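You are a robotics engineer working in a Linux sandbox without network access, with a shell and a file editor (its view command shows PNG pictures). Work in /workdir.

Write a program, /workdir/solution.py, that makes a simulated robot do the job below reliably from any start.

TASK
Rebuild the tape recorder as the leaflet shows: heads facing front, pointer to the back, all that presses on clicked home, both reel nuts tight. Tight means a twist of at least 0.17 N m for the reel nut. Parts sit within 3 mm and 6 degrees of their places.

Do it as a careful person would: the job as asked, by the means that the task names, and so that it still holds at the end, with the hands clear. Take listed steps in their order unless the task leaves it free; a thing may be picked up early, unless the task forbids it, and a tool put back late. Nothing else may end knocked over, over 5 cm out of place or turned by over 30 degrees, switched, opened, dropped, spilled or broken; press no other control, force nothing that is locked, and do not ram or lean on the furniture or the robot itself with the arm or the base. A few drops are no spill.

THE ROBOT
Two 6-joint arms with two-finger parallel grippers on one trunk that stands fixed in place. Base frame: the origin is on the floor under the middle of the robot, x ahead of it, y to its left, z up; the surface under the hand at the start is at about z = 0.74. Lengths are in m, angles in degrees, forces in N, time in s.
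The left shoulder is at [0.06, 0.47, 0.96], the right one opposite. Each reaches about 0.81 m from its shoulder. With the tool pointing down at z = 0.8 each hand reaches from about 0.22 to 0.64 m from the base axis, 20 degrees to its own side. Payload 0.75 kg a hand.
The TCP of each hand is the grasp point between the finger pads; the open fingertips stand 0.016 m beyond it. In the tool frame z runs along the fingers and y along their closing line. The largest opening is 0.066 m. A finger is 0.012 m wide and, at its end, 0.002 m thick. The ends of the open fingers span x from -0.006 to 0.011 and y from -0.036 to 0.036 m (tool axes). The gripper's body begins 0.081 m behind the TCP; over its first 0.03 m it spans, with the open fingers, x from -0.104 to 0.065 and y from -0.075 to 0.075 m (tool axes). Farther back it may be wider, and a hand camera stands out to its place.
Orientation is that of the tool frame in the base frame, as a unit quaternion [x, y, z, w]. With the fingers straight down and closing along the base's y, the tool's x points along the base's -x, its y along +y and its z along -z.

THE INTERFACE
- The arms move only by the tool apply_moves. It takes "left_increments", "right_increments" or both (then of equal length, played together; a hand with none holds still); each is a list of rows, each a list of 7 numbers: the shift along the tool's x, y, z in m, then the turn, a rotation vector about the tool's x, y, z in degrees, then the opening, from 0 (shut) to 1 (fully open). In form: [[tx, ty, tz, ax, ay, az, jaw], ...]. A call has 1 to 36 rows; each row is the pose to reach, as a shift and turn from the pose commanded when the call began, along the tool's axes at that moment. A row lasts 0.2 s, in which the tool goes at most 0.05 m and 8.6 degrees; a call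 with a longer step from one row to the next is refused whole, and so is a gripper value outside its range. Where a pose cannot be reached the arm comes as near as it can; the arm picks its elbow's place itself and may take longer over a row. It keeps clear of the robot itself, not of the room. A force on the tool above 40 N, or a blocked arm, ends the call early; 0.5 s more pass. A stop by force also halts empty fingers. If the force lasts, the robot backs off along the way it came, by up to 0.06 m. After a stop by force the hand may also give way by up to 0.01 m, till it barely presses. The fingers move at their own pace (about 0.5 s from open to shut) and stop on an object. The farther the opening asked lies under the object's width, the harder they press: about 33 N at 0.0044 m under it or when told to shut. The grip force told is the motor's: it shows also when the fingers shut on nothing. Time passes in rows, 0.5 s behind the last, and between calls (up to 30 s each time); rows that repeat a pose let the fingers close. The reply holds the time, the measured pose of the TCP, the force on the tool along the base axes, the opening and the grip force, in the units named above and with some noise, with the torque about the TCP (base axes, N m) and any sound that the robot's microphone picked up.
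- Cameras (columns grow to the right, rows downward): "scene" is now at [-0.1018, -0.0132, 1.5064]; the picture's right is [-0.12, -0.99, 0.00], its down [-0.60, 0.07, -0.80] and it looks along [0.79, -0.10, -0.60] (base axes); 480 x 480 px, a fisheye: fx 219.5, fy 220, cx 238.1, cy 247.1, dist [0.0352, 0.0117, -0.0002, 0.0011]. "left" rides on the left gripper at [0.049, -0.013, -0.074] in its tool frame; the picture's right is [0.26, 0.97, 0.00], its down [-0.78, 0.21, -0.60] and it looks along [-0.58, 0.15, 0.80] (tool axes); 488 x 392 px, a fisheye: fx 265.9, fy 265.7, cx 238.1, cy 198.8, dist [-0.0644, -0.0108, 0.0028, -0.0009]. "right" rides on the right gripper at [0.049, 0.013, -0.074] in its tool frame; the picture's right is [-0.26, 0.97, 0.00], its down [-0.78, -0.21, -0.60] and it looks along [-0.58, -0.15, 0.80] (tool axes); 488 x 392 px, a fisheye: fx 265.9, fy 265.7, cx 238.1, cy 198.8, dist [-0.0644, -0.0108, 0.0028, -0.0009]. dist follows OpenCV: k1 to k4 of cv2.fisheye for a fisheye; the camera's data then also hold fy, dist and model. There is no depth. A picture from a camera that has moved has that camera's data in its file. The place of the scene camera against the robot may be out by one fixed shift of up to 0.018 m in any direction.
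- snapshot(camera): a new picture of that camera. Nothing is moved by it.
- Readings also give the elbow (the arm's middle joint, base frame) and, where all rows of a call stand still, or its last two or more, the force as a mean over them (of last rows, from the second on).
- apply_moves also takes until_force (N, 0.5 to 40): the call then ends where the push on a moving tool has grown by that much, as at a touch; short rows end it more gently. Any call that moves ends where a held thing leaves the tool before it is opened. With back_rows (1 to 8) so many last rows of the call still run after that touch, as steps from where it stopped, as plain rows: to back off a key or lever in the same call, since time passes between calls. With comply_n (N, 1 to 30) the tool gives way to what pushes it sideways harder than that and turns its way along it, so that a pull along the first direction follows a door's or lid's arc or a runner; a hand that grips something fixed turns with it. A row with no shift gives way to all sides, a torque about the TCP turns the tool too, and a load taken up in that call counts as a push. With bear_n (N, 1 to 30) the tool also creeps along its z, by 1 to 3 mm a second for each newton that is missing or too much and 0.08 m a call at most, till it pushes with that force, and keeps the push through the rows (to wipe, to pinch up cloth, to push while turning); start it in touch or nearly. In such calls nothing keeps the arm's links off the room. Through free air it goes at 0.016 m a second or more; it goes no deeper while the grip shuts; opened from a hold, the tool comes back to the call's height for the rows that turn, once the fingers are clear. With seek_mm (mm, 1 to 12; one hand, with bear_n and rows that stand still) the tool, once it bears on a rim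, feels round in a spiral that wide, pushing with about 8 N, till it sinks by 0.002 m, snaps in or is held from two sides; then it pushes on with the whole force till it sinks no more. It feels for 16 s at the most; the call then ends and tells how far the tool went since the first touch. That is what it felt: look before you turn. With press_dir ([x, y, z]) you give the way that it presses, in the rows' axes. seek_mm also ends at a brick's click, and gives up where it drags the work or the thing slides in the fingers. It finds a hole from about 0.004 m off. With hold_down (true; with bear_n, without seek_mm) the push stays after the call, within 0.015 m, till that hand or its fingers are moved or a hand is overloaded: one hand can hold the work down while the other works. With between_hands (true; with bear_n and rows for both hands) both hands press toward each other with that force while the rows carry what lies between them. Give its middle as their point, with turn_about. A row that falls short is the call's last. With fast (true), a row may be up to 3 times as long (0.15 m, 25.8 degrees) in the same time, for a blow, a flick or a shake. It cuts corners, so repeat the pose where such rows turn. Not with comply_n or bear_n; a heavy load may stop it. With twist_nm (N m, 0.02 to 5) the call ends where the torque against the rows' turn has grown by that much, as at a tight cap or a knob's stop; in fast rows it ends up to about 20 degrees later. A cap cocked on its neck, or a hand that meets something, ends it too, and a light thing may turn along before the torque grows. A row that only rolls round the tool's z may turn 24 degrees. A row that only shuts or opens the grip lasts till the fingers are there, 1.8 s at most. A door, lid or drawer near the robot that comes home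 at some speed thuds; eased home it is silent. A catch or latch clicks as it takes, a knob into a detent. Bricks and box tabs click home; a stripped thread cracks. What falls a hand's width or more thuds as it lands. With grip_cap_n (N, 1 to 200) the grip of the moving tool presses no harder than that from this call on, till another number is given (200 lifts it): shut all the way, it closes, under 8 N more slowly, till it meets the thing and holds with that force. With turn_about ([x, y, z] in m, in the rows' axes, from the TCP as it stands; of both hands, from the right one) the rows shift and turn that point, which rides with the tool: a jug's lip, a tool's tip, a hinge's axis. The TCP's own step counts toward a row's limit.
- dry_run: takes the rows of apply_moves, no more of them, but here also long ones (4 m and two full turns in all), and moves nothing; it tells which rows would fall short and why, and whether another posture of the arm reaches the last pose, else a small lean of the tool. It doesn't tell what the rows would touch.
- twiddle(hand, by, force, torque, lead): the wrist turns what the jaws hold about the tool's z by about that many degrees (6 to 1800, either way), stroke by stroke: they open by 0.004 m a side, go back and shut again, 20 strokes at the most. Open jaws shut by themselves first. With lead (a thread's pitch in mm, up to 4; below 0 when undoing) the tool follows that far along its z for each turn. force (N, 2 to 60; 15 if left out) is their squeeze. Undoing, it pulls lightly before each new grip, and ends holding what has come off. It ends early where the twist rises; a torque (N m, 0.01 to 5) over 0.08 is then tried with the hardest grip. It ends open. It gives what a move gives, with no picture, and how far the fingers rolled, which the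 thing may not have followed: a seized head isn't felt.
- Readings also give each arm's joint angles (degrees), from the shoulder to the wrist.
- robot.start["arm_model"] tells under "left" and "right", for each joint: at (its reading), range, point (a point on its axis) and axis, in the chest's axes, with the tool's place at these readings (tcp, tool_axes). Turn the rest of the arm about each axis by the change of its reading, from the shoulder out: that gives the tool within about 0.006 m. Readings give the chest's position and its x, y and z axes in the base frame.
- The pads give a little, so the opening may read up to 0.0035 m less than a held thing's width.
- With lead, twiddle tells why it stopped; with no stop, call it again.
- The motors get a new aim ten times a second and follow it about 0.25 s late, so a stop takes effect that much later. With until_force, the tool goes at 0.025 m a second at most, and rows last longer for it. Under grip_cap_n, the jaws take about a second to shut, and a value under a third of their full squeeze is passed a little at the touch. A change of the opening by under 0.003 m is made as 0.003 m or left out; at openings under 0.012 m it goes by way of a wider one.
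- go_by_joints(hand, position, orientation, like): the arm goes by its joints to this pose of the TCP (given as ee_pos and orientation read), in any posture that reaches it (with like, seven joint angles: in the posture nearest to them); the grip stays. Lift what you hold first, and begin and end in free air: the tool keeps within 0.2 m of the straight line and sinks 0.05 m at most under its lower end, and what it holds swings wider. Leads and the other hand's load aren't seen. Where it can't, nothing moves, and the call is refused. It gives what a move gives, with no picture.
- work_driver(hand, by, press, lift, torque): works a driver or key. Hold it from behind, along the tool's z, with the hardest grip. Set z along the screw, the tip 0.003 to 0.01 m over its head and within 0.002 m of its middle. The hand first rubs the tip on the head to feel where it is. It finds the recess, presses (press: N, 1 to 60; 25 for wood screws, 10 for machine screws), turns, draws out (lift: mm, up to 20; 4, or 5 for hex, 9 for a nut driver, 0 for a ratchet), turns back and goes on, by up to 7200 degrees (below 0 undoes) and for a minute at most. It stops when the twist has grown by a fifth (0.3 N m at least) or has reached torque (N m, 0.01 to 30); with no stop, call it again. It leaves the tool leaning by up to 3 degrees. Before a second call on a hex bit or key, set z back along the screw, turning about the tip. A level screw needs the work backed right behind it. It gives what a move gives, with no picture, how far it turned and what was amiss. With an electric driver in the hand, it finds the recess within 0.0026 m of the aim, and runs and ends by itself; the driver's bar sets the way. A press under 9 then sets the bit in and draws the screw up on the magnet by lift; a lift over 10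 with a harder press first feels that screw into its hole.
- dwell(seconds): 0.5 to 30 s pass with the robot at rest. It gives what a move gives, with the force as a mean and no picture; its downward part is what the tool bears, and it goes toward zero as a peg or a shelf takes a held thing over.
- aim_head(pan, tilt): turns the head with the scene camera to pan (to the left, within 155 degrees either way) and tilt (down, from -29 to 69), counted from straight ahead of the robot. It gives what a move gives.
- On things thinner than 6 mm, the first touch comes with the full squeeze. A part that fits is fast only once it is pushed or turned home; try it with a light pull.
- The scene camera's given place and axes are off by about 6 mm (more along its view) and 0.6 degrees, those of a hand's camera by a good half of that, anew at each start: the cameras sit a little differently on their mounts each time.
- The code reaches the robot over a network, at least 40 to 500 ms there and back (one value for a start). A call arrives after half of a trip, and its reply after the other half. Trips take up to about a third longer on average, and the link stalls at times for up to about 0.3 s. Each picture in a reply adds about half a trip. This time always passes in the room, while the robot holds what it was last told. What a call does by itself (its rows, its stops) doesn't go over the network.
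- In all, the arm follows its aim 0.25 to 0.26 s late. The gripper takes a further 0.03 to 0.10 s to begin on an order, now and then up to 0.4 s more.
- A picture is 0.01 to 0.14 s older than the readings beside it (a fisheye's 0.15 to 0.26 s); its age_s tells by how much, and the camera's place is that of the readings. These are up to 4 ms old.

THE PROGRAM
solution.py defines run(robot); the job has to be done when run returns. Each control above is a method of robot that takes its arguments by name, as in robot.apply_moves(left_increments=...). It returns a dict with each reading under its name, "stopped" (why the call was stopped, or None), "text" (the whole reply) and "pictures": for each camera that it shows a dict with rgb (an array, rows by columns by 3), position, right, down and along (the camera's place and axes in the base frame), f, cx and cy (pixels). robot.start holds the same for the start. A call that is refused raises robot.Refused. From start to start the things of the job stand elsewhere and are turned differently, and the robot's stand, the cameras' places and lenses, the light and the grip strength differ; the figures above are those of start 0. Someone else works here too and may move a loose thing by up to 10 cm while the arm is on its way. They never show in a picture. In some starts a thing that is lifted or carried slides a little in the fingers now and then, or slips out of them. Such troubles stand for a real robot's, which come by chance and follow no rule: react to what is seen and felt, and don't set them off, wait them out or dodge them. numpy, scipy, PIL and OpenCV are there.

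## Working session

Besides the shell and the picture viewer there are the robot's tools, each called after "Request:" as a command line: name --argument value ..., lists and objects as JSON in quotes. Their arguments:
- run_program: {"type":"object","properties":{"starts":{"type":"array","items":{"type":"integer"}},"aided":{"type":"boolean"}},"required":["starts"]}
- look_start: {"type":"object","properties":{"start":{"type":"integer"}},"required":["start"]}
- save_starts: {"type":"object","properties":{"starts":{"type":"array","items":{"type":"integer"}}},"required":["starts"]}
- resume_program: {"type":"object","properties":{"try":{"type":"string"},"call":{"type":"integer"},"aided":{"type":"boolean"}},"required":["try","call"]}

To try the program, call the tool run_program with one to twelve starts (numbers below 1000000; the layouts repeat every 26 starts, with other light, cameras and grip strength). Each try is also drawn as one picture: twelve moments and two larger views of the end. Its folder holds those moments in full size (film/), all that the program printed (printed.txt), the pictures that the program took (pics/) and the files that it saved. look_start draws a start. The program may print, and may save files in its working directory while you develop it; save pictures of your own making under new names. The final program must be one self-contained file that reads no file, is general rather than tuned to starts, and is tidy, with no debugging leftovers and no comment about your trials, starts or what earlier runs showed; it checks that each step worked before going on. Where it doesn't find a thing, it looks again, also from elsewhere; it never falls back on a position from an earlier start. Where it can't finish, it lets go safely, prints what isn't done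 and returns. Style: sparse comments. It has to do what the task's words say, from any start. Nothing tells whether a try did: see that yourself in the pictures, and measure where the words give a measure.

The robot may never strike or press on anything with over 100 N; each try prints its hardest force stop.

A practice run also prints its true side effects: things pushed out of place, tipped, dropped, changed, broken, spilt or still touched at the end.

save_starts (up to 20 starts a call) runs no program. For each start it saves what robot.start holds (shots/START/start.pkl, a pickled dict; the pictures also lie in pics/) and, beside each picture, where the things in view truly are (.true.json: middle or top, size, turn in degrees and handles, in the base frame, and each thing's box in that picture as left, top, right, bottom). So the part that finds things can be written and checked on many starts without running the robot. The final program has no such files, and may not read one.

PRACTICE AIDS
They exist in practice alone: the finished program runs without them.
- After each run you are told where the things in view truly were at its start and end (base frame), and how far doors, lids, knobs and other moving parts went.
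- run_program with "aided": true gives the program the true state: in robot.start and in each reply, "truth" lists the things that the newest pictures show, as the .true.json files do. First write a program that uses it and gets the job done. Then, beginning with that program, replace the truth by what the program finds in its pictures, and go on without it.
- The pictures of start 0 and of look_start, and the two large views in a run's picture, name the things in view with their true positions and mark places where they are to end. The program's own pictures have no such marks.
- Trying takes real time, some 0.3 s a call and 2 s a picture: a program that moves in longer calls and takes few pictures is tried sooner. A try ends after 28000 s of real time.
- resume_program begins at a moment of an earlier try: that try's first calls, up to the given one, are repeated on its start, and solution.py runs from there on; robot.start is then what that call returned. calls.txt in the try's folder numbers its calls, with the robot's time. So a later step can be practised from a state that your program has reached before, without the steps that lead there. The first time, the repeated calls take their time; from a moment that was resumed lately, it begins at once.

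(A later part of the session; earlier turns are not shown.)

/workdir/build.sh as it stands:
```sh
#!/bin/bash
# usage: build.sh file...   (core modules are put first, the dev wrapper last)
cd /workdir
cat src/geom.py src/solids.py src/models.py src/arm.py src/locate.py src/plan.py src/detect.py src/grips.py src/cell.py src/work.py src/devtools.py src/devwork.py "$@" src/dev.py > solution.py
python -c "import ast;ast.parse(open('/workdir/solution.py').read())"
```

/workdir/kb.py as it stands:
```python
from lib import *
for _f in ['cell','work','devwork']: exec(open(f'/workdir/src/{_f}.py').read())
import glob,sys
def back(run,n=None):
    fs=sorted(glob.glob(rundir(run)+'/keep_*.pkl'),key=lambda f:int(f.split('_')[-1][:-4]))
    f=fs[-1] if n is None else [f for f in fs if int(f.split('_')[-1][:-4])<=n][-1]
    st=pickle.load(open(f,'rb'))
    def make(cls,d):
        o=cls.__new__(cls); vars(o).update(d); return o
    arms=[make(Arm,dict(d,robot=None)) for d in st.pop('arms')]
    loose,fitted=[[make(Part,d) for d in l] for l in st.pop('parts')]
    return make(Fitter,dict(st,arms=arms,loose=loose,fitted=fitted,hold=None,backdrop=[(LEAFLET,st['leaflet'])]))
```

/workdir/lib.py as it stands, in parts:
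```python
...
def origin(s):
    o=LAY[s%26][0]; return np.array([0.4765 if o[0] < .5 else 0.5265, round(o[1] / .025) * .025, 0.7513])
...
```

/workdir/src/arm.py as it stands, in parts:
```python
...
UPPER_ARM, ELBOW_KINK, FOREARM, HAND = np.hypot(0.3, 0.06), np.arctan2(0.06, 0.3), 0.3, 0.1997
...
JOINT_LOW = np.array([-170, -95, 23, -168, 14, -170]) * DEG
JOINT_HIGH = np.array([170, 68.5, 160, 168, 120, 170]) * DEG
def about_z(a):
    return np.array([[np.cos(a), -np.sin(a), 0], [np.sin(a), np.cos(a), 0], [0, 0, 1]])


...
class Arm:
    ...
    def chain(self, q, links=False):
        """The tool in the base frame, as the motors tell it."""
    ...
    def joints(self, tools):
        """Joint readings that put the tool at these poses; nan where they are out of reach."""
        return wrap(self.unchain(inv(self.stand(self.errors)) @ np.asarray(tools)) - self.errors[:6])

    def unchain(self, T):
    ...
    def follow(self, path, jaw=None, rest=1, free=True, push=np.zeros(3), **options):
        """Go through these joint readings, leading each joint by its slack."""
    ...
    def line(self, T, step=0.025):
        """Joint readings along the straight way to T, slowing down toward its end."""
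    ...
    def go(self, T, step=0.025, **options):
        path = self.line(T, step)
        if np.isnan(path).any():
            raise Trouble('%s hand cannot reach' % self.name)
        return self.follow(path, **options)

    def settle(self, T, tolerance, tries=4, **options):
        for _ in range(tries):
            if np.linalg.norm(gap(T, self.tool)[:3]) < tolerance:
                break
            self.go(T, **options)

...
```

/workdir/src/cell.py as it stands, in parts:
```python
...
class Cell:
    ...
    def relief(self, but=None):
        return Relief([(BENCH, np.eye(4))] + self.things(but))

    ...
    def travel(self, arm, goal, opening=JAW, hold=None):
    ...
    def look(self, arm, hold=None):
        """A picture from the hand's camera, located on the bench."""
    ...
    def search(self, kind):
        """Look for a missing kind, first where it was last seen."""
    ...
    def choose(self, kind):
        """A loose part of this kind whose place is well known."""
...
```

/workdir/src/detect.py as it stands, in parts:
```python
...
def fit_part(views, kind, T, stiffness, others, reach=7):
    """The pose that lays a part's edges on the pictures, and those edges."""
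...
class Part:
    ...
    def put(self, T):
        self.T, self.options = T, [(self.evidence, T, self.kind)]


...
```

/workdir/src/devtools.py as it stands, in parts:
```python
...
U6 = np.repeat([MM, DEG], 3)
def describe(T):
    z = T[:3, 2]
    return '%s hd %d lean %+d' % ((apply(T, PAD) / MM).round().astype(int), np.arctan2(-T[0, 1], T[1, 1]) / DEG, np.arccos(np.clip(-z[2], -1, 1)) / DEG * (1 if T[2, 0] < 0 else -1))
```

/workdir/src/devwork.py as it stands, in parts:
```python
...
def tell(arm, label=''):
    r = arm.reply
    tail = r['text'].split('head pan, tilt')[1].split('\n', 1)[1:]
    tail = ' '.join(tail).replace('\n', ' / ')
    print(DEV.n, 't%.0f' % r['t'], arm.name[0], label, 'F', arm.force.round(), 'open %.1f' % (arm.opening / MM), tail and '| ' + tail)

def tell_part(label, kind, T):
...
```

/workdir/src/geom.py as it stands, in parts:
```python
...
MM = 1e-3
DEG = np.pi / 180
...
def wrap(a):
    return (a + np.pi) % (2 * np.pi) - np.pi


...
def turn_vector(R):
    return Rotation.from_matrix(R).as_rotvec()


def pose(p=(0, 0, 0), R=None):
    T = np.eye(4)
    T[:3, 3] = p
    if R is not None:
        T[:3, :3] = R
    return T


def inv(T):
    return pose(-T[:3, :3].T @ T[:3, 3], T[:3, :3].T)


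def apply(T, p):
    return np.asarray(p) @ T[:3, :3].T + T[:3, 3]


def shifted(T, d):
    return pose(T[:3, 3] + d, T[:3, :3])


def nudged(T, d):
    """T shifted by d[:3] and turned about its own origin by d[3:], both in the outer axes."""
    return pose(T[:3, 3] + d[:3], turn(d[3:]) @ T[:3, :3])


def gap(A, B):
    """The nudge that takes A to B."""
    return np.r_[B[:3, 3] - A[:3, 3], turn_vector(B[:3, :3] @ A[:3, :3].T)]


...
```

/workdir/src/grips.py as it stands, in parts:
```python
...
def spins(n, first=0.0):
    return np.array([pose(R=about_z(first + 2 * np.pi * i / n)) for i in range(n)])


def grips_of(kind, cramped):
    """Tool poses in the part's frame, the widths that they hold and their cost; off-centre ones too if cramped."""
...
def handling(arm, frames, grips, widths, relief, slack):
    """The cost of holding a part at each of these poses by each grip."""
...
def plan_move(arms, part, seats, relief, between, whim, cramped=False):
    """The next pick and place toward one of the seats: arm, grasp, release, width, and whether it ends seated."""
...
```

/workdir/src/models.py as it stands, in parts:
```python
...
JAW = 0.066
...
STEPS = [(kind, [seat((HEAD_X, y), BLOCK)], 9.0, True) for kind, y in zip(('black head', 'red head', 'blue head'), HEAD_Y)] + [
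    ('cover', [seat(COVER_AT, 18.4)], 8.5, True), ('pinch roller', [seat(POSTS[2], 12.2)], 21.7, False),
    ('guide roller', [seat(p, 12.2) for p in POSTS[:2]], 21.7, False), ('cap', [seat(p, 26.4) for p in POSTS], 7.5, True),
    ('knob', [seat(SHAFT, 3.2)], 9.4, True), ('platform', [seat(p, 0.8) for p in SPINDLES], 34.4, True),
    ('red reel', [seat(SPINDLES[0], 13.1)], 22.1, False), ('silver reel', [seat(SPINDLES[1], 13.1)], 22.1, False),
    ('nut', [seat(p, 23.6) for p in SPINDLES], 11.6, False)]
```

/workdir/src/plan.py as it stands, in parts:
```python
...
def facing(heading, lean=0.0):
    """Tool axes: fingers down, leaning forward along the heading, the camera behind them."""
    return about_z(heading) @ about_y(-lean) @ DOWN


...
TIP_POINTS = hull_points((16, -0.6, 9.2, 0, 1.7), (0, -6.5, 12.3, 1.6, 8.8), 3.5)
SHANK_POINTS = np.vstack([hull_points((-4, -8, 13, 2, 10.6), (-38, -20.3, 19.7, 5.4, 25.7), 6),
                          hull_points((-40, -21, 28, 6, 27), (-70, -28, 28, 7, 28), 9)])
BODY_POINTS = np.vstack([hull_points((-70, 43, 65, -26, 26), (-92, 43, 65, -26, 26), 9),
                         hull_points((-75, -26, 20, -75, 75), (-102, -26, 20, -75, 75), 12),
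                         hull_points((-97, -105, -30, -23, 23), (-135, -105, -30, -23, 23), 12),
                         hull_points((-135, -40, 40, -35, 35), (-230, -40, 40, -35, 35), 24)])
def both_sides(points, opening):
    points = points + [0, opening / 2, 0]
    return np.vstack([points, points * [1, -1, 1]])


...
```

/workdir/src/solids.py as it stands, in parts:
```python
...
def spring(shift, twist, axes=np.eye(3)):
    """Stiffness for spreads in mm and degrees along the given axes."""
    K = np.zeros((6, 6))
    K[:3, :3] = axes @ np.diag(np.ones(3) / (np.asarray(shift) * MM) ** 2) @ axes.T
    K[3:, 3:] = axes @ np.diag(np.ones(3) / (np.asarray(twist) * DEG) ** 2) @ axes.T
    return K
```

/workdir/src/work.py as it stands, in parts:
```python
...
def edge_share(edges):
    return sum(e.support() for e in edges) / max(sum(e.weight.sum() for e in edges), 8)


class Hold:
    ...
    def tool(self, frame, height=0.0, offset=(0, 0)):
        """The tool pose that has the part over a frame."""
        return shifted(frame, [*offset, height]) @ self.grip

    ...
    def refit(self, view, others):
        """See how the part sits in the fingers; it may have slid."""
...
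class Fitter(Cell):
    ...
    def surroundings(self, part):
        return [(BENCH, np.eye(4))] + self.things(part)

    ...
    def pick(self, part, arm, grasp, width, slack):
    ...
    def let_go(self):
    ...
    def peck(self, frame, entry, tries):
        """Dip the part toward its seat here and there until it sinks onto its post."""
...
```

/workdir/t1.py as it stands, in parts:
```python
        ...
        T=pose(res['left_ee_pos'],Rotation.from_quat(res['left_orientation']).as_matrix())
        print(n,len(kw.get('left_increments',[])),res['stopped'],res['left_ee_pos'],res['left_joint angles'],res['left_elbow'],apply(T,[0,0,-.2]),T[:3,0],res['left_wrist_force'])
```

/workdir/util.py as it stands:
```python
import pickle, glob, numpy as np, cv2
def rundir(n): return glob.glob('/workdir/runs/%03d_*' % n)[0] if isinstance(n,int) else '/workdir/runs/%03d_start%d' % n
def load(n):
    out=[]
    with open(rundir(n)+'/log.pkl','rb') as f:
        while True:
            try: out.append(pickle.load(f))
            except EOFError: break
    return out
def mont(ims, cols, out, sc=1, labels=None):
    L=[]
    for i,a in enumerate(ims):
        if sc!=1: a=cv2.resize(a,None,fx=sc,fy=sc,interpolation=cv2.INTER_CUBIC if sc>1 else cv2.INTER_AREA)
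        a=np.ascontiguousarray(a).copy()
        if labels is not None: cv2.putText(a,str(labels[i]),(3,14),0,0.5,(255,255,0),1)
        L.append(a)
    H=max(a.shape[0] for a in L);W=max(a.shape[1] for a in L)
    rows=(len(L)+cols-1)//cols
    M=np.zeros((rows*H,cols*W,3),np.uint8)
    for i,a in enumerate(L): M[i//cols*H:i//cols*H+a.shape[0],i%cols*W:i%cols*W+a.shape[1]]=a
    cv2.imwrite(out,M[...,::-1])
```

View /workdir/runs/010_start26/film.png

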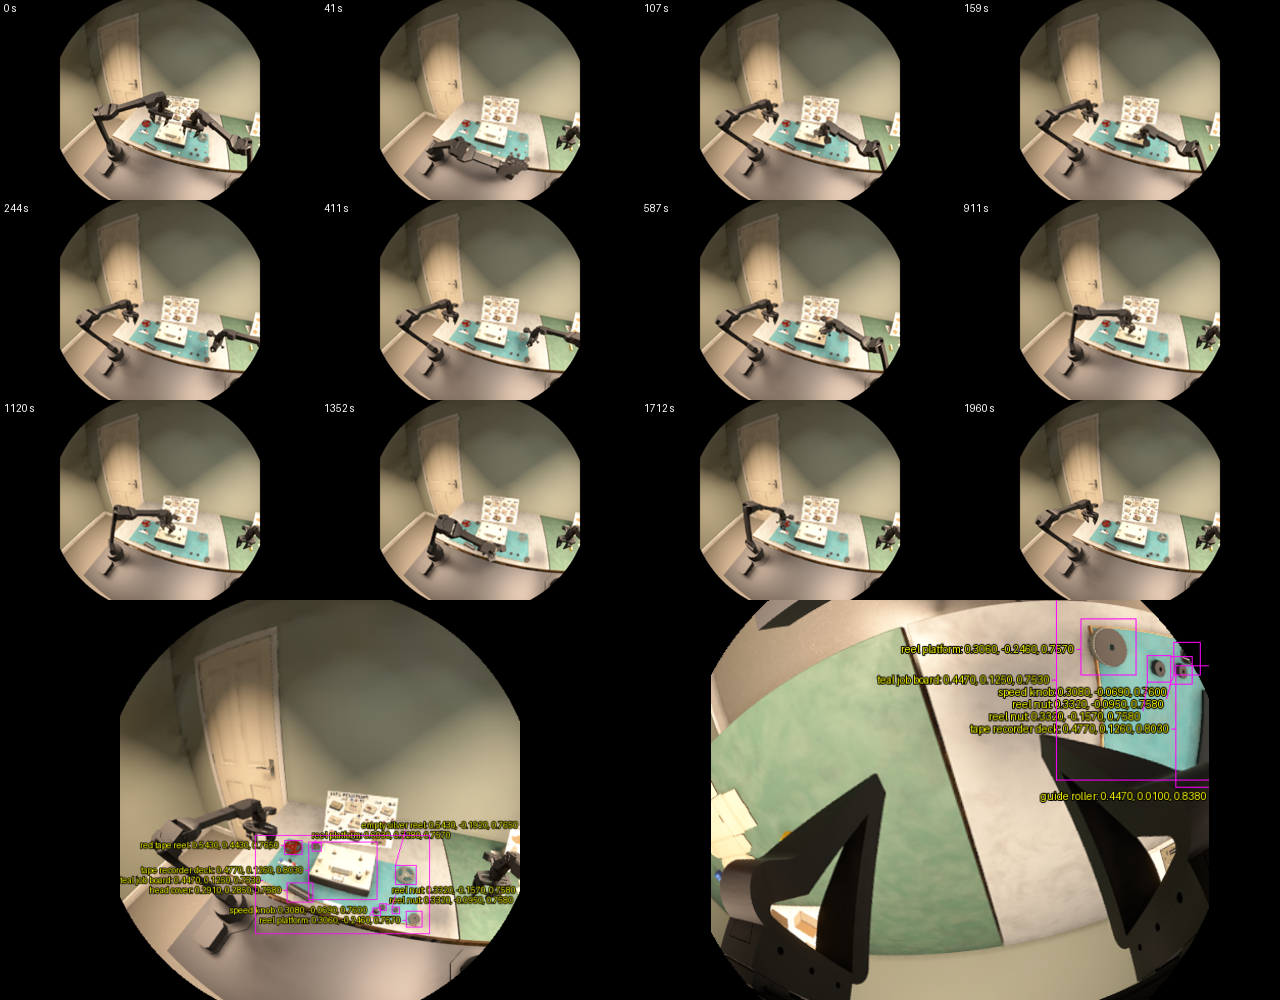

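```bash
cd /workdir; for s in 52 54 55; do ls runs/010_start$s | grep keep | tr '\n' ' '; tail -1 runs/010_start$s/calls.txt; done; grep -v "travel miss\| look " runs/010_start54/out.txt | cut -c1-170 | awk '/===== plat/{f=1} f' | sed -n '1,48p'; python - <<'E'
from lib import *
print([(s,(origin(s)/MM).round()[:2]) for s in range(20)])
E
```

```text
keep_124.pkl keep_148.pkl keep_179.pkl keep_35.pkl keep_81.pkl 179 423.6 s apply_moves
keep_138.pkl keep_169.pkl keep_198.pkl keep_35.pkl keep_77.pkl 198 423.6 s apply_moves
keep_122.pkl keep_150.pkl keep_179.pkl keep_34.pkl keep_78.pkl 179 365.5 s apply_moves
===== platform
      found 9217 lead 1.00 platform at [ 178.2 -173.4   -5.4] yaw -1 tilt 0 TRUE off [1.3 0.4 0.1] yaw -133 tilt 0
   plan platform cost 6.6 right SEAT w 52 [ 178 -173   -5] hd 47 lean +44 -> [ 52 -68  75] hd 75 lean +45 cramped
      sighted 0.64 [ 1.4  5.2  0.   0.  -0.  -0. ] platform at [ 179.6 -168.2   -5.4] yaw -1 tilt 0 TRUE off [-0.1 -4.8  0.1] yaw -133 tilt 0
47 t127 r at the grasp [0.6 0.4 1.7] F [14.  5. -7.] open 58.8 
48 t129 r shut F [ 4.  2. -1.] open 52.9 
      refit 0.48 [-0.2  0.1 -0.8 -0.   0.1  0.1] / 0.36 [ 0.5  0.2 -2.1  0.3  0.5  0.7]
      refit 0.57 [ 0.2  0.  -0.5 -0.1  0.   0.2] / 0.46 [ 0.5  0.2 -1.2  0.1  0.3  0.6]
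      over platform at [ 50.7 -70.4 119.2] yaw 27 tilt 0 TRUE off [-0.2 -0.6 -0.5] yaw -106 tilt 1
55 t138 r peck platform aim [0. 0.] landed [ 0.4 -0.3 -3.1] F [0. 1. 2.] open 52.9 
56 t141 r down [1.  0.9 3.5] F [-3. -2.  4.] open 52.9 
57 t142 r push 8 [1.2 0.9 2.1] F [-9. -6. 13.] open 52.9 
58 t143 r push 13 [1.  0.8 2.1] F [10.  7. 11.] open 52.9 
59 t144 r push 18 [ 0.8 -0.2  0.1] F [ 5.  6. 20.] open 52.9 
61 t146 r let go F [ 3.  2. -1.] open 59.9 
      sighted 0.60 [-0.   0.   0.7 -0.1  0.1  0. ] platform at [ 52.2 -68.   75.6] yaw 26 tilt 0 TRUE off [ 0.3 -0.   0.1] yaw -106 tilt 0
70 t156 r push 6 [-0.4 -0.9  1.3] F [ 1. -0. 13.] open 23.7 
71 t158 r push 14 [ 0.  -0.9  0.8] F [-1. -1. 22.] open 23.7 
72 t159 r push 20 [ 0.1 -0.9  0.9] F [ 2.  1. 31.] open 23.7 
73 t160 r push 25 [ 0.  -0.9  0.8] F [-5. -3. 33.] open 23.7 
      sighted 0.62 [-0.  -0.3  1.  -0.2  0.5  0. ] platform at [ 52.2 -68.3  76. ] yaw 26 tilt 1 TRUE off [ 0.3  0.3 -0.3] yaw -106 tilt 0
77 t164 r MOUNTED platform clicked False F [ 1.  1. -3.] open 65.9 
===== platform
      found 14230 lead 1.00 platform at [126.5 212.1   6.2] yaw -0 tilt 0 TRUE off [-0.  -0.1 -0.5] yaw 4 tilt 0
   plan platform cost 1.2 left SEAT w 52 [127 212   7] hd -22 lean +19 -> [52 68 75] hd -30 lean +19 
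      sighted 0.05 [-3.   1.9  0.  -0.  -0.  -0. ] platform at [123.5 214.1   6.2] yaw -0 tilt 0 TRUE off [-50.   14.9  -0.5] yaw 3 tilt 0
Trying again: the platform is not where it was.
      found 3869 lead 1.20 cover at [ 37.4 238.8   7.6] yaw 85 tilt 0 TRUE off [-189.9 -116.8   -0.9] yaw 177 tilt 0
      found 15279 lead 1.00 platform at [ 73.6 228.9   6.2] yaw -1 tilt 0 TRUE off [-0.1  0.1 -0.5] yaw 3 tilt 0
      found 15783 lead 1.00 platform at [ 73.7 229.    6.2] yaw 2 tilt 0 TRUE off [-0.2  0.  -0.5] yaw 3 tilt 0
   plan platform cost 1.2 left SEAT w 52 [ 74 229   7] hd 108 lean -19 -> [52 68 75] hd 165 lean -19 
      sighted 0.71 [ 0.   0.5 -0.   0.   0.  -0. ] platform at [ 73.7 229.5   6.2] yaw 2 tilt 0 TRUE off [-0.2 -0.5 -0.5] yaw 3 tilt 0
105 t254 l at the grasp [-1.3 -0.1 -0.4] F [-5.  1.  2.] open 62.9 
106 t255 l shut F [-7.  2.  2.] open 52.9 
      refit 0.67 [ 1.   0.1 -0.   0.1  0.2  0.1] / 0.53 [ 1.   0.  -0.1  0.1  0.5  0.4]
      refit 0.74 [ 0.8 -0.5 -0.5 -0.1  0.2 -0. ] / 0.56 [ 0.8 -0.4 -1.   1.7  3.5  1. ]
      over platform at [ 51.7  67.7 126.6] yaw 59 tilt 1 TRUE off [-1.2  1.3 -5.9] yaw 59 tilt 1
115 t274 l peck platform aim [0. 0.] landed [ 0.2 -1.  -5.5] F [-4.  2.  2.] open 52.9 
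116 t276 l down [ 1.7 -2.4  6.2] F [-6.  4.  6.] open 52.9 
117 t277 l push 8 [ 1.9 -1.3  7.3] F [-9.  6. 17.] open 52.9 
118 t278 l push 13 [ 2.  -1.1  5.6] F [-5.  4. 23.] open 52.9 
119 t280 l push 18 [ 2.  -0.9  5.5] F [-0.  1. 30.] open 52.9 
121 t282 l let go F [-0.  0. -1.] open 59.9 
      sighted 0.90 [-0.   0.1  0.9 -0.1  0.4 -0. ] platform at [52.2 68.1 75.8] yaw 59 tilt 0 TRUE off [ 0.3 -0.1 -0.1] yaw 59 tilt 0
131 t292 l push 6 [0.3 0.6 1.5] F [-2.  2. 14.] open 24.1 
132 t294 l push 14 [0.4 0.7 1.5] F [-5.  5. 23.] open 24.1 
133 t295 l push 20 [0.6 0.9 1.5] F [-14.  12.  29.] open 24.1 
134 t296 l push 25 [0.6 1.1 1.6] F [-5.  6. 34.] open 24.1 
[(0, array([476., 125.])), (1, array([476., -25.])), (2, array([526.,  25.])), (3, array([526., -25.])), (4, array([526., -25.])), (5, array([526., -75.])), (6, array([526.,  25.])), (7, array([526.,  25.])), (8, array([476., 125.])), (9, array([526.,  75.])), (10, array([526.,  25.])), (11, array([526.,  75.])), (12, array([526., -75.])), (13, array([526.,  75.])), (14, array([526.,  25.])), (15, array([476., -25.])), (16, array([476.,  75.])), (17, array([476.,  75.])), (18, array([476.,  75.])), (19, array([476., -25.]))]
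```

```bash
cd /workdir; cat > exp/e8.py <<'E'

def map_body(cell):
    import pickle
    rng = np.random.default_rng(0); out = []
    for arm in cell.arms:
        n = 0
        while n < 130:
            R = facing(rng.uniform(-np.pi, np.pi), rng.uniform(-65, 65) * DEG)
            T = pose([rng.uniform(.2, .36), rng.uniform(-.2, .25) * arm.side, rng.uniform(.75, .86)], R)
            q = wrap(arm.unchain(T))
            w = apply(T, [0, 0, -HAND])
            if not ((q > JOINT_LOW) & (q < JOINT_HIGH)).all() or np.hypot(*w[:2]) > .22: continue
            n += 1
            q0 = arm.unchain(arm.aim)
            path = q0 + (q - q0) * (1 - (1 - np.arange(1, 37) / 36) ** 1.8)[:, None]
            rows = [[*S[:3, 3], *(turn_vector(S[:3, :3]) / DEG), 1.0] for S in [inv(arm.aim) @ arm.chain(p) for p in path]]
            try: r = DEV.dry_run(**{arm.name + '_increments': np.round(rows, 6).tolist()})
            except DEV.Refused as e: print('refused', e); continue
            out.append((arm.name, path, r['text'] if isinstance(r, dict) else r))
            if n < 4: print(out[-1][2])
    pickle.dump(out, open('body.pkl', 'wb'))


def best_stroke(self, frame, arms):
    grips, widths, extra = grips_of('nut', False)
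    keep = (extra == 0) & (grips[:, 2, 2] < -0.6)
    grips, widths = grips[keep], widths[keep]
    frames, best = frame @ spins(36)[::-1], (-np.inf,)
    for arm in arms:
        cost = handling(arm, frames, grips, widths, self.relief(), 0.008)
        worst = cost.copy()
        for n in range(1, 16):
            worst = np.maximum(worst, np.roll(cost, -n, 0))
            merit = np.log(n) - 0.35 * worst
            i, g = np.unravel_index(merit.argmax(), merit.shape)
            if merit[i, g] > best[0]:
                best = merit[i, g], arm, inv(frame) @ frames[i] @ grips[g], n * 10 * DEG, worst[i, g]
    print('stroke', best[1].name, describe(frame @ best[2]), 'span', best[3] / DEG, 'cost', best[4])
    return best[1:4]


def run(robot):
    global CELL
    CELL = self = DEV.back('/workdir/runs/010_start54/keep_198.pkl')
    map_body(self)
    kind, seats, entry, _ = STEPS[-1]
    frame, entry = seats[1], entry * MM
    part = self.choose(kind)
    arm, grasp, release, width, final, slack = plan_move(self.arms, part, [frame], self.relief(), self.between, np.zeros)
    self.pick(part, arm, grasp, width, slack)
    hold = self.hold
    best_stroke(self, frame, self.arms)
    frame = release @ inv(hold.grip)
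    frame = pose(seats[1][:3, 3], about_z(np.arctan2(frame[1, 0], frame[0, 0])))
    self.travel(arm, hold.tool(frame, entry + 0.012), hold=hold)
    hold.refit(self.look(arm, hold), self.surroundings(hold.part))
    tell_part('over', kind, hold.T)
    arm.settle(hold.tool(frame, entry + 0.004), 0.001, 3)
    self.peck(frame, entry, 4)
    self.look(arm, hold); tell_part('pecked', kind, hold.T)
    DEV.hold = None
    self.let_go()
    self.look(arm); tell_part('left', kind, part.T)
    part.put(shifted(frame, Z * (part.T[2, 3] - frame[2, 3])))
    DEV.keep(self)
    self.loose.remove(part)
    frame = shifted(seats[1], Z * (part.T[2, 3] - frame[2, 3]))
    arm, grip, span = best_stroke(self, frame, self.arms)
    self.travel(arm, shifted(frame @ grip, Z * 0.03))
    self.look(arm)
    for i in range(8):
        arm.go(shifted(frame @ grip, Z * 0.015), jaw=0.033 / JAW, rest=2) if i == 0 else None
        arm.go(frame @ grip, 0.008, free=False)
        arm.settle(frame @ grip, 0.0012, 2, free=False)
        tell(arm, 'at %s' % (gap(frame @ grip, arm.tool) / U6))
        arm.grip(0)
        tell(arm, 'shut torque %s' % (arm.torque * 100))
        def at(a, h=0): return nudged(shifted(frame, Z * h) @ pose(R=about_z(-a)) @ grip, -arm.drift)
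        turns = np.linspace(0, span, int(span / (7.5 * DEG)) + 2)[1:]
        arm.follow(arm.joints([at(a, -0.001) for a in turns]), free=False, twist_nm=0.2)
        tell(arm, 'turned %s torque %s' % (gap(at(span), arm.tool) / U6, arm.torque * 100))
        arm.grip(0.033)
        arm.follow(arm.joints([at(a) for a in np.r_[turns[::-1][1:], 0]]), free=False)
        view = self.look(arm)
        T, edges = fit_part([view], kind, frame, spring((1, 1, 1.5), (1, 1, 0.02)), self.surroundings(part), 7)
        tell_part('seen %.2f' % edge_share(edges), kind, T)
        frame = shifted(frame, Z * (T[2, 3] - frame[2, 3]))
E
./build.sh exp/e8.py
```

```text
(no output)
```

Request:
resume_program --try "010_start54" --call 198 --aided true

```text
start 54: the program ran to its end; ended at 472 s after 266 calls; force stops 0; side effects: none; picture: runs/011_start54/film.png
truly, at the start (base frame, m): guide roller middle [0.373, -0.125, 0.758], turned 89.0 degrees; guide roller middle [0.375, -0.308, 0.758], turned -63.0 degrees; rubber pinch roller middle [0.319, -0.187, 0.754], turned 98.0 degrees; reel platform middle [0.653, 0.237, 0.757], turned -86.0 degrees; reel platform middle [0.706, -0.148, 0.746], turned 137.0 degrees; red tape reel middle [0.593, 0.343, 0.765], turned -110.0 degrees; empty silver reel middle [0.593, -0.293, 0.765], turned -70.0 degrees; black erase head middle [0.472, 0.315, 0.766], turned -90.0 degrees; red record head middle [0.472, 0.277, 0.766], turned -90.0 degrees; blue play head middle [0.472, 0.353, 0.766], turned -90.0 degrees; head cover middle [0.374, 0.147, 0.758], turned 87.0 degrees; roller cap middle [0.318, 0.022, 0.747], turned 81.0 degrees; roller cap middle [0.303, -0.122, 0.745], turned 77.0 degrees; roller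 cap middle [0.492, -0.332, 0.756], turned 25.0 degrees; speed knob middle [0.31, 0.268, 0.751], turned -99.0 degrees; reel nut middle [0.4, -0.184, 0.758], turned 97.0 degrees
truly, at the end (base frame, m): guide roller middle [0.373, -0.125, 0.758], turned 89.0 degrees; guide roller middle [0.375, -0.308, 0.758], turned -63.0 degrees; rubber pinch roller middle [0.319, -0.187, 0.754], turned 98.0 degrees; reel platform middle [0.579, 0.093, 0.827], turned -31.0 degrees; red tape reel middle [0.58, 0.093, 0.838], turned -45.0 degrees; empty silver reel middle [0.58, -0.043, 0.838], turned -90.0 degrees; red record head middle [0.472, 0.277, 0.766], turned -90.0 degrees; head cover middle [0.374, 0.147, 0.758], turned 87.0 degrees; roller cap middle [0.318, 0.022, 0.747], turned 81.0 degrees; roller cap middle [0.303, -0.122, 0.745], turned 77.0 degrees; roller cap middle [0.492, -0.332, 0.756], turned 25.0 degrees; speed knob middle [0.31, 0.268, 0.751], turned -99.0 degrees; reel nut middle [0.4, -0.184, 0.758], turned 97.0 degrees; reel nut middle [0.398, -0.252, 0.758], turned -94.0 degrees; teal job board middle [0.497, 0.025, 0.753], turned -90.0 degrees; tape recorder deck middle [0.527, 0.025, 0.803], turned -90.0 degrees
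Traceback (most recent call last):
  File "solution.py", line 1975, in run
    _run(DEV)
    ~~~~^^^^^
  File "solution.py", line 1879, in run
    self.pick(part, arm, grasp, width, slack)
    ~~~~~~~~~^^^^^^^^^^^^^^^^^^^^^^^^^^^^^^^^
  File "solution.py", line 1578, in pick
    raise Trouble('the %s is not where it was' % part.kind)
<run_path>.Trouble: the nut is not where it was

real 180 cpu 10 calls 266
```

```bash
cd /workdir; cut -c1-260 runs/011_start54/out.txt | head -50; python - <<'E'
import pickle,re,collections
B=pickle.load(open('/workdir/runs/011_start54/body.pkl','rb'))
print(collections.Counter(re.sub(r'[-0-9.]+','#',t)[:200] for _,_,t in B).most_common(8))
E
```

```text
left hand would fall short: row 27, 28, 29, 30, 31, 32, 33, 34, 35, 36 (row 27: the arm would meet the robot's body; short by 0.004 m and 1.0 degrees; no clear posture reaches the last pose from here; it does with the tool turned by [-18.0, 18.0, -16.0] degree
left hand would fall short: row 34, 35, 36 (row 34: the arm would meet the robot's body; short by 0.004 m and 1.0 degrees; no clear posture reaches the last pose from here; it does with the tool turned by [-11.0, 10.0, 0.0] degrees about the base axes)
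left hand would fall short: row 22, 23, 24, 25, 26, 27, 28, 29, 30, 31, 32, 33, 34, 35, 36 (row 22: the arm would meet the robot's body; short by 0.01 m and 2.0 degrees; no clear posture reaches the last pose from here)
every row is in reach
right hand would fall short: row 32, 33, 34, 35, 36 (row 32: the arm would meet the robot's body; short by 0.006 m and 1.0 degrees; no clear posture reaches the last pose from here; it does with the tool turned by [-2.0, 14.0, -4.0] degrees about the base axes
every row is in reach
261 t455 r travel miss [-0.3  0.4  1.   0.5 -0.1  0.2] F [-6. -3.  2.] open 65.9 
262 look r sup 0.85 corr [ 1.1 -0.1  1.1 -0.3  0.1 -0.1]
263 t460 r travel miss [ 1.2 -1.7  0.9 -0.3 -0.1 -0.3] F [-9. -2.  2.] open 65.9 
264 look r sup 0.92 corr [ 0.4 -0.6  0.2  0.4 -0.1  0.4]
      found 4025 lead 0.23 nut at [-128.7 -277.1    7. ] yaw -4 tilt 0 TRUE off [ 0.2  0.1 -0.3] yaw -4 tilt 0
   plan nut cost 1.1 right SEAT w 24 [-129 -277    9] hd 30 lean -25 -> [ 52 -68 101] hd -120 lean -25 
265 t472 r travel miss [ 0.2  0.  -0.7  0.2  0.2 -0.1] F [ 8.  5. -3.] open 65.9 
266 look r sup 0.94 corr [-0.3  0.8 -0.1 -0.3  0.2 -0.2]
      sighted 0.30 [-0.5 -0.   0.  -0.   0.  -0. ] nut at [-129.2 -277.2    7. ] yaw -4 tilt 0 TRUE off [ 0.7  0.2 -0.3] yaw -4 tilt 0
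Traceback (most recent call last):
  File "solution.py", line 1975, in run
    _run(DEV)
    ~~~~^^^^^
  File "solution.py", line 1879, in run
    self.pick(part, arm, grasp, width, slack)
    ~~~~~~~~~^^^^^^^^^^^^^^^^^^^^^^^^^^^^^^^^
  File "solution.py", line 1578, in pick
    raise Trouble('the %s is not where it was' % part.kind)
<run_path>.Trouble: the nut is not where it was
[('every row is in reach', 76), ("left hand would fall short: row #, #, #, #, #, #, # (row #: the arm would meet the robot's body; short by # m and # degrees; no clear posture reaches the last pose from here; it does with the tool tur", 9), ("right hand would fall short: row #, #, #, #, #, # (row #: the arm would meet the robot's body; short by # m and # degrees; no clear posture reaches the last pose from here; it does with the tool turne", 7), ("left hand would fall short: row #, #, #, #, #, # (row #: the arm would meet the robot's body; short by # m and # degrees; no clear posture reaches the last pose from here; it does with the tool turned", 5), ("left hand would fall short: row #, #, #, #, #, #, #, #, # (row #: the arm would meet the robot's body; short by # m and # degrees; no clear posture reaches the last pose from here)", 5), ("right hand would fall short: row #, #, #, #, # (row #: the arm would meet the robot's body; short by # m and # degrees; no clear posture reaches the last pose from here; it does with the tool turned b", 5), ("right hand would fall short: row #, #, # (row #: the arm would meet the robot's body; short by # m and # degrees; no clear posture reaches the last pose from here; it does with the tool turned by [#, ", 5), ("right hand would fall short: row #, #, #, #, #, #, # (row #: the arm would meet the robot's body; short by # m and # degrees; no clear posture reaches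 the last pose from here)", 5)]
```

```bash
cd /workdir; cat > t_body.py <<'E'
from kb import *
B=pickle.load(open('/workdir/runs/011_start54/body.pkl','rb'))
c=back((10,54)); A={a.name:a for a in c.arms}
rows=[];free=[]
for name,path,t in B:
    a=A[name]; m=re.search(r"\(row (\d+): ([^;]*); short by ([0-9.]+) m and ([0-9.]+)",t)
    if not m: free.append((name,path[-1])); continue
    if 'body' not in m.group(2): print(t[:200]); continue
    k=int(m.group(1))-1
    rows.append((name,path[k-1],path[k]))
def pts(name,q):
    a=A[name]; e,w=a.chain(q,True); T=a.chain(q); return e,w,T
W=np.array([pts(n,(p+q)/2)[1]*[1,A[n].side,1] for n,p,q in rows]); F=np.array([pts(n,q)[1]*[1,A[n].side,1] for n,q in free])
im=np.full((700,1400,3),255,np.uint8)
for P,col in ((W,(0,0,255)),(F,(0,160,0))):
    for p in P:
        cv2.circle(im,(int(350-p[1]*1400),int(500-p[0]*1400)),3,col,-1)
        cv2.circle(im,(int(800+np.hypot(*p[:2])*1400),int(600-(p[2]-.8)*1400)),3,col,-1)
for r in (.1,.15,.2): cv2.circle(im,(350,500),int(r*1400),(0,0,0),1); cv2.line(im,(int(800+r*1400),0),(int(800+r*1400),700),(0,0,0))
for z in (.8,.9,1,1.1): cv2.line(im,(800,int(600-(z-.8)*1400)),(1400,int(600-(z-.8)*1400)),(0,0,0))
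cv2.imwrite('v/a.png',im)
pickle.dump((rows,free),open('bodyrows.pkl','wb'))
E
python t_body.py
```

```text
left hand would fall short: row 26, 27, 28, 29, 30, 31, 32, 33, 34, 35, 36 (row 26: the arm can't take that pose from this posture; short by 0.003 m and 64.0 degrees; another posture of the arm reache
left hand would fall short: row 25, 32, 33, 34, 35, 36 (row 25: joint 2 at its end (1 is at the shoulder); short by 0.017 m and 304.0 degrees; no clear posture reaches the last pose from here; it does
left hand would fall short: row 31, 32, 33, 34, 35, 36 (row 31: the arm can't take that pose from this posture; short by 0.002 m and 92.0 degrees; no clear posture reaches the last pose from here; it 
left hand would fall short: row 23, 24, 25, 26, 28, 29, 30, 31, 32, 33, 34, 35, 36 (row 23: joint 2 at its end (1 is at the shoulder); short by 0.017 m and 244.0 degrees; no clear posture reaches the 
left hand would fall short: row 21, 22, 23, 24, 25, 26, 27, 28, 29, 30, 31, 32, 33, 34, 35, 36 (row 21: joint 2 at its end (1 is at the shoulder); short by 0.017 m and 261.0 degrees; no clear posture 
left hand would fall short: row 26, 27, 28, 29, 30, 31, 32, 33, 34, 35, 36 (row 26: joint 6 at its end (1 is at the shoulder); short by 0.004 m and 65.0 degrees; no clear posture reaches the last pose
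left hand would fall short: row 26, 27, 28, 29, 30, 31, 32, 33, 34, 35, 36 (row 26: joint 2 at its end (1 is at the shoulder); short by 0.017 m and 291.0 degrees; no clear posture reaches the last pos
left hand would fall short: row 29, 32, 33, 34, 35, 36 (row 29: joint 2 at its end (1 is at the shoulder); short by 0.013 m and 312.0 degrees; no clear posture reaches the last pose from here; it does
left hand would fall short: row 32, 34, 35, 36 (row 32: joint 2 at its end (1 is at the shoulder); short by 0.009 m and 330.0 degrees; no clear posture reaches the last pose from here; it does with th
left hand would fall short: row 26, 27, 28, 29, 30, 31, 32, 33, 34, 35, 36 (row 26: joint 6 at its end (1 is at the shoulder); short by 0.004 m and 62.0 degrees; another posture of the arm reaches the
left hand would fall short: row 27, 28, 29, 30, 31, 32, 33, 34, 35, 36 (row 27: joint 6 at its end (1 is at the shoulder); short by 0.004 m and 66.0 degrees; another posture of the arm reaches the las
left hand would fall short: row 24, 25, 26, 27, 28, 29, 30, 31, 32, 33, 34, 35, 36 (row 24: joint 6 at its end (1 is at the shoulder); short by 0.004 m and 60.0 degrees; another posture of the arm rea
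left hand would fall short: row 23, 24, 25, 26, 27, 28, 29, 30, 31, 32, 33, 34, 35, 36 (row 23: joint 6 at its end (1 is at the shoulder); short by 0.004 m and 48.0 degrees; no clear posture reaches t
left hand would fall short: row 28 (row 28: joint 2 at its end (1 is at the shoulder); short by 0.012 m and 312.0 degrees; another posture of the arm reaches the last pose)
left hand would fall short: row 35, 36 (row 35: joint 6 at its end (1 is at the shoulder); short by 0.002 m and 83.0 degrees; another posture of the arm reaches the last pose)
left hand would fall short: row 20, 21, 22, 23, 24, 25, 26, 27, 28, 29, 30, 31, 32, 33, 34, 35, 36 (row 20: joint 6 at its end (1 is at the shoulder); short by 0.004 m and 47.0 degrees; no clear postu
left hand would fall short: row 23, 31, 32, 33, 34, 35, 36 (row 23: joint 2 at its end (1 is at the shoulder); short by 0.017 m and 282.0 degrees; no clear posture reaches the last pose from here; it 
left hand would fall short: row 22, 23, 24, 25, 26, 27, 28, 29, 30, 31, 32, 33, 34, 35, 36 (row 22: joint 4 at its end (1 is at the shoulder); short by 0.004 m and 45.0 degrees; no clear posture reach
left hand would fall short: row 22, 23, 24, 25, 26, 27, 28, 29, 30, 31, 32, 33, 34, 35, 36 (row 22: joint 2 at its end (1 is at the shoulder); short by 0.016 m and 210.0 degrees; no clear posture reac
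left hand would fall short: row 24, 25, 26, 27, 28, 29, 30, 31, 32, 33, 34, 35, 36 (row 24: joint 2 at its end (1 is at the shoulder); short by 0.012 m and 224.0 degrees; no clear posture reaches the 
left hand would fall short: row 28, 29, 30, 31, 32, 33, 34, 35, 36 (row 28: joint 6 at its end (1 is at the shoulder); short by 0.004 m and 76.0 degrees; no clear posture reaches the last pose from he
left hand would fall short: row 27, 28, 29, 30, 31, 32, 33, 34, 35, 36 (row 27: joint 6 at its end (1 is at the shoulder); short by 0.004 m and 77.0 degrees; no clear posture reaches the last pose fro
left hand would fall short: row 27, 28, 29, 30, 31, 32, 33, 34, 35, 36 (row 27: joint 6 at its end (1 is at the shoulder); short by 0.004 m and 69.0 degrees; another posture of the arm reaches the las
right hand would fall short: row 21, 22, 23, 24, 25, 26, 27, 28, 29, 30, 31, 32, 33, 34, 35, 36 (row 21: joint 6 at its end (1 is at the shoulder); short by 0.004 m and 58.0 degrees; no clear posture 
right hand would fall short: row 23, 24, 25, 26, 27, 28, 29, 30, 31, 32, 33, 34, 35, 36 (row 23: joint 2 at its end (1 is at the shoulder); short by 0.015 m and 226.0 degrees; another posture of the a
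right hand would fall short: row 22, 23, 24, 25, 26, 27, 28, 29, 33, 34, 35, 36 (row 22: joint 6 at its end (1 is at the shoulder); short by 0.005 m and 43.0 degrees; no clear posture reaches the last
right hand would fall short: row 23, 24, 25, 26, 27, 28, 29, 30, 31, 32, 33, 34, 35, 36 (row 23: joint 6 at its end (1 is at the shoulder); short by 0.004 m and 59.0 degrees; no clear posture reaches 
right hand would fall short: row 25, 26, 27, 28, 29, 30, 31, 32, 33, 34, 35, 36 (row 25: joint 6 at its end (1 is at the shoulder); short by 0.006 m and 63.0 degrees; no clear posture reaches the last
right hand would fall short: row 24, 25, 26, 27, 28, 29, 30, 31, 32, 33, 34, 35, 36 (row 24: the arm can't take that pose from this posture; short by 0.004 m and 60.0 degrees; no clear posture reaches
right hand would fall short: row 21, 22, 23, 24, 25, 26, 27, 28, 29, 30, 31, 32, 33, 34, 35, 36 (row 21: joint 6 at its end (1 is at the shoulder); short by 0.005 m and 52.0 degrees; no clear posture 
right hand would fall short: row 22, 23, 24, 25, 26, 27, 28, 29, 30, 31, 32, 33, 34, 35, 36 (row 22: joint 6 at its end (1 is at the shoulder); short by 0.004 m and 52.0 degrees; another posture of th
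right hand would fall short: row 24, 25, 26, 27, 28, 29, 30, 31, 32, 33, 34, 35, 36 (row 24: joint 4 at its end (1 is at the shoulder); short by 0.006 m and 68.0 degrees; no clear posture reaches the 
right hand would fall short: row 24, 25, 26, 27, 28, 29, 30, 31, 32, 33, 34, 35, 36 (row 24: joint 6 at its end (1 is at the shoulder); short by 0.005 m and 60.0 degrees; another posture of the arm re
right hand would fall short: row 24, 25, 26, 27, 28, 29, 30, 31, 32, 33, 34, 35, 36 (row 24: joint 6 at its end (1 is at the shoulder); short by 0.004 m and 65.0 degrees; another posture of the arm re
right hand would fall short: row 28, 29, 30, 31, 32, 33, 34, 35, 36 (row 28: joint 2 at its end (1 is at the shoulder); short by 0.013 m and 300.0 degrees; no clear posture reaches the last pose from 
right hand would fall short: row 30, 31, 32, 33, 34, 35, 36 (row 30: joint 2 at its end (1 is at the shoulder); short by 0.011 m and 335.0 degrees; another posture of the arm reaches the last pose)
right hand would fall short: row 26, 27, 28, 29, 30, 31, 32, 33, 34, 35, 36 (row 26: joint 6 at its end (1 is at the shoulder); short by 0.005 m and 73.0 degrees; no clear posture reaches the last pos
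right hand would fall short: row 24, 25, 26, 27, 28, 29, 30, 31, 32, 33, 34, 35, 36 (row 24: joint 6 at its end (1 is at the shoulder); short by 0.004 m and 60.0 degrees; no clear posture reaches the 
right hand would fall short: row 24, 25, 26, 27, 28, 29, 30, 31, 32, 33, 34, 35, 36 (row 24: joint 6 at its end (1 is at the shoulder); short by 0.004 m and 64.0 degrees; another posture of the arm re
right hand would fall short: row 29, 30, 31, 32, 33, 34, 35, 36 (row 29: joint 6 at its end (1 is at the shoulder); short by 0.004 m and 71.0 degrees; no clear posture reaches the last pose from here;
right hand would fall short: row 26, 27, 28, 29, 30, 31, 32, 33, 34, 35, 36 (row 26: joint 6 at its end (1 is at the shoulder); short by 0.004 m and 65.0 degrees; another posture of the arm reaches th
right hand would fall short: row 22, 23, 24, 25, 26, 27, 28, 29, 30, 31, 32, 33, 34, 35, 36 (row 22: joint 6 at its end (1 is at the shoulder); short by 0.004 m and 53.0 degrees; no clear posture reac
right hand would fall short: row 22, 23, 24, 25, 26, 27, 28, 29, 30, 31, 32, 33, 34, 35, 36 (row 22: joint 4 at its end (1 is at the shoulder); short by 0.006 m and 51.0 degrees; no clear posture reac
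right hand would fall short: row 22, 23, 24, 25, 26, 27, 28, 29, 30, 31, 32, 33, 34, 35, 36 (row 22: joint 6 at its end (1 is at the shoulder); short by 0.004 m and 56.0 degrees; no clear posture reac
right hand would fall short: row 29, 30, 31, 32, 33, 34, 35, 36 (row 29: joint 6 at its end (1 is at the shoulder); short by 0.004 m and 77.0 degrees; another posture of the arm reaches the last pose)
right hand would fall short: row 20, 21, 22, 23, 24, 25, 26, 27, 28, 29, 30, 31, 32, 33, 34, 35, 36 (row 20: joint 6 at its end (1 is at the shoulder); short by 0.004 m and 52.0 degrees; another postu
right hand would fall short: row 25, 28, 29, 30, 31, 32, 33, 34, 35, 36 (row 25: joint 2 at its end (1 is at the shoulder); short by 0.019 m and 294.0 degrees; no clear posture reaches the last pose f
```

View /workdir/v/a.png

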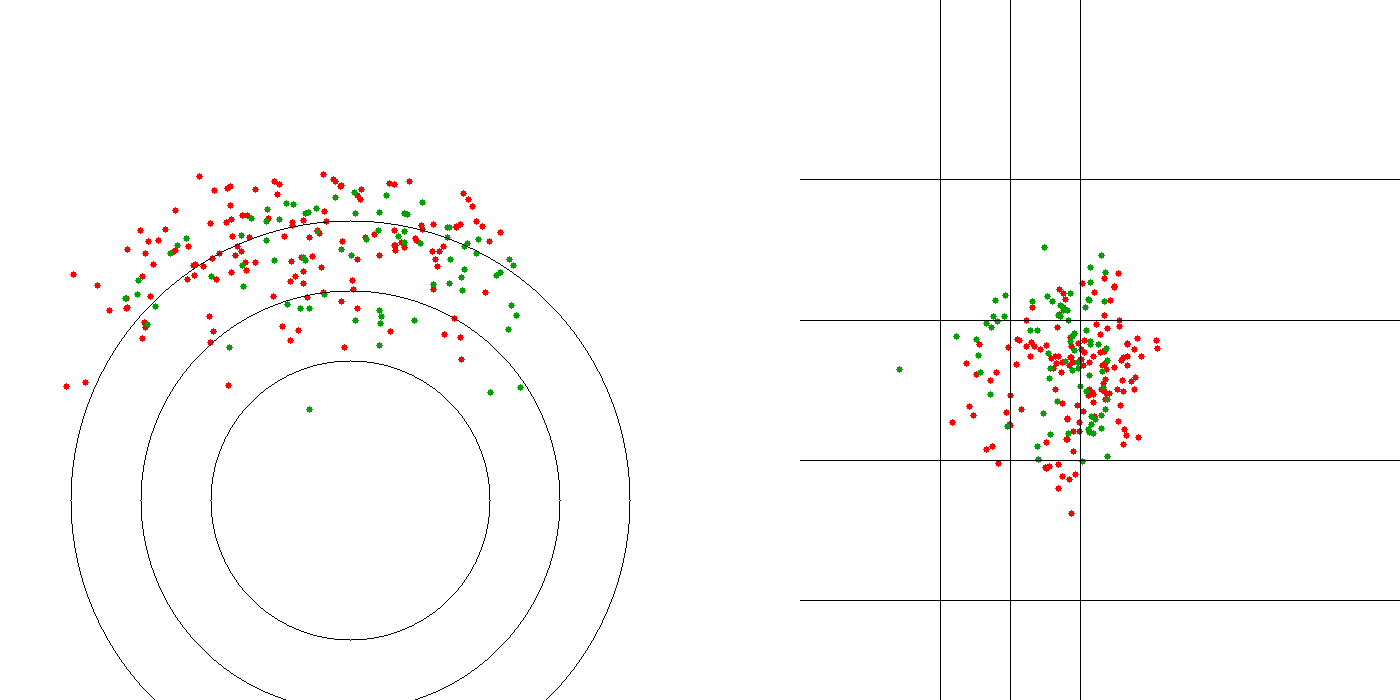

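```bash
cd /workdir; cat > t1.py <<'E'
from kb import *
rows,free=pickle.load(open('bodyrows.pkl','rb'))
c=back((10,54)); A={a.name:a for a in c.arms}
BP=np.vstack([BODY_POINTS[BODY_POINTS[:,2]>-.136],both_sides(SHANK_POINTS,JAW),both_sides(TIP_POINTS,JAW)])
def pts(name,q):
    a=A[name]; e,w=a.chain(q,True); T=a.chain(q); return apply(T,BP)
im=np.full((700,1400,3),255,np.uint8)
for S,col in (([(n,(p+q)/2) for n,p,q in rows],(0,0,255)),(free,(0,160,0))):
    for n,q in S:
        P=pts(n,q); p=P[np.hypot(P[:,0],P[:,1]).argmin()]
        cv2.circle(im,(int(350-p[1]*1400),int(500-p[0]*1400)),3,col,-1)
        cv2.circle(im,(int(800+np.hypot(*p[:2])*1400),int(400-(p[2]-.8)*1400)),3,col,-1)
for r in (.1,.15,.2): cv2.circle(im,(350,500),int(r*1400),(0,0,0),1); cv2.line(im,(int(800+r*1400),0),(int(800+r*1400),700),(0,0,0))
for z in (.7,.8,.9,1): cv2.line(im,(800,int(400-(z-.8)*1400)),(1400,int(400-(z-.8)*1400)),(0,0,0))
cv2.imwrite('v/a.png',cv2.resize(im,None,fx=.7,fy=.7,interpolation=cv2.INTER_AREA))
worst=0
for s in (2,11,13,26,28,37,38):
  for n,name,kw,res in load((10,s)):
    if name.startswith('refused'): print(s,n,res)
    if name=='apply_moves':
        r=np.array([v for k,v in kw.items() if 'incr' in k][0]); 
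        d=np.linalg.norm(np.diff(r[:,3:6],axis=0),axis=1)
        if len(d) and d.max()>30: print(s,n,len(r),d.max(),[l for l in res['text'].split('\n') if 'reach' in l])
E
python t1.py
```

```text
2 22 36 354.2101774321069 []
2 179 36 354.2385367175247 []
11 97 36 352.1397594831193 []
13 22 36 355.6580761150366 []
13 247 34 353.42550502126994 []
13 299 36 355.00522819858816 []
13 410 34 353.43989716087106 []
26 24 36 353.68648590099826 []
26 82 36 354.5134350737955 []
26 490 36 355.45592985924634 []
26 569 32 355.5502044841558 []
28 22 36 354.17333752296037 []
28 383 36 353.5042163614478 []
28 461 33 352.6198469519438 []
37 130 35 355.9707247003191 []
37 203 29 352.93810601919876 []
37 311 29 352.58539241118484 []
38 204 36 353.9586433735954 []
```

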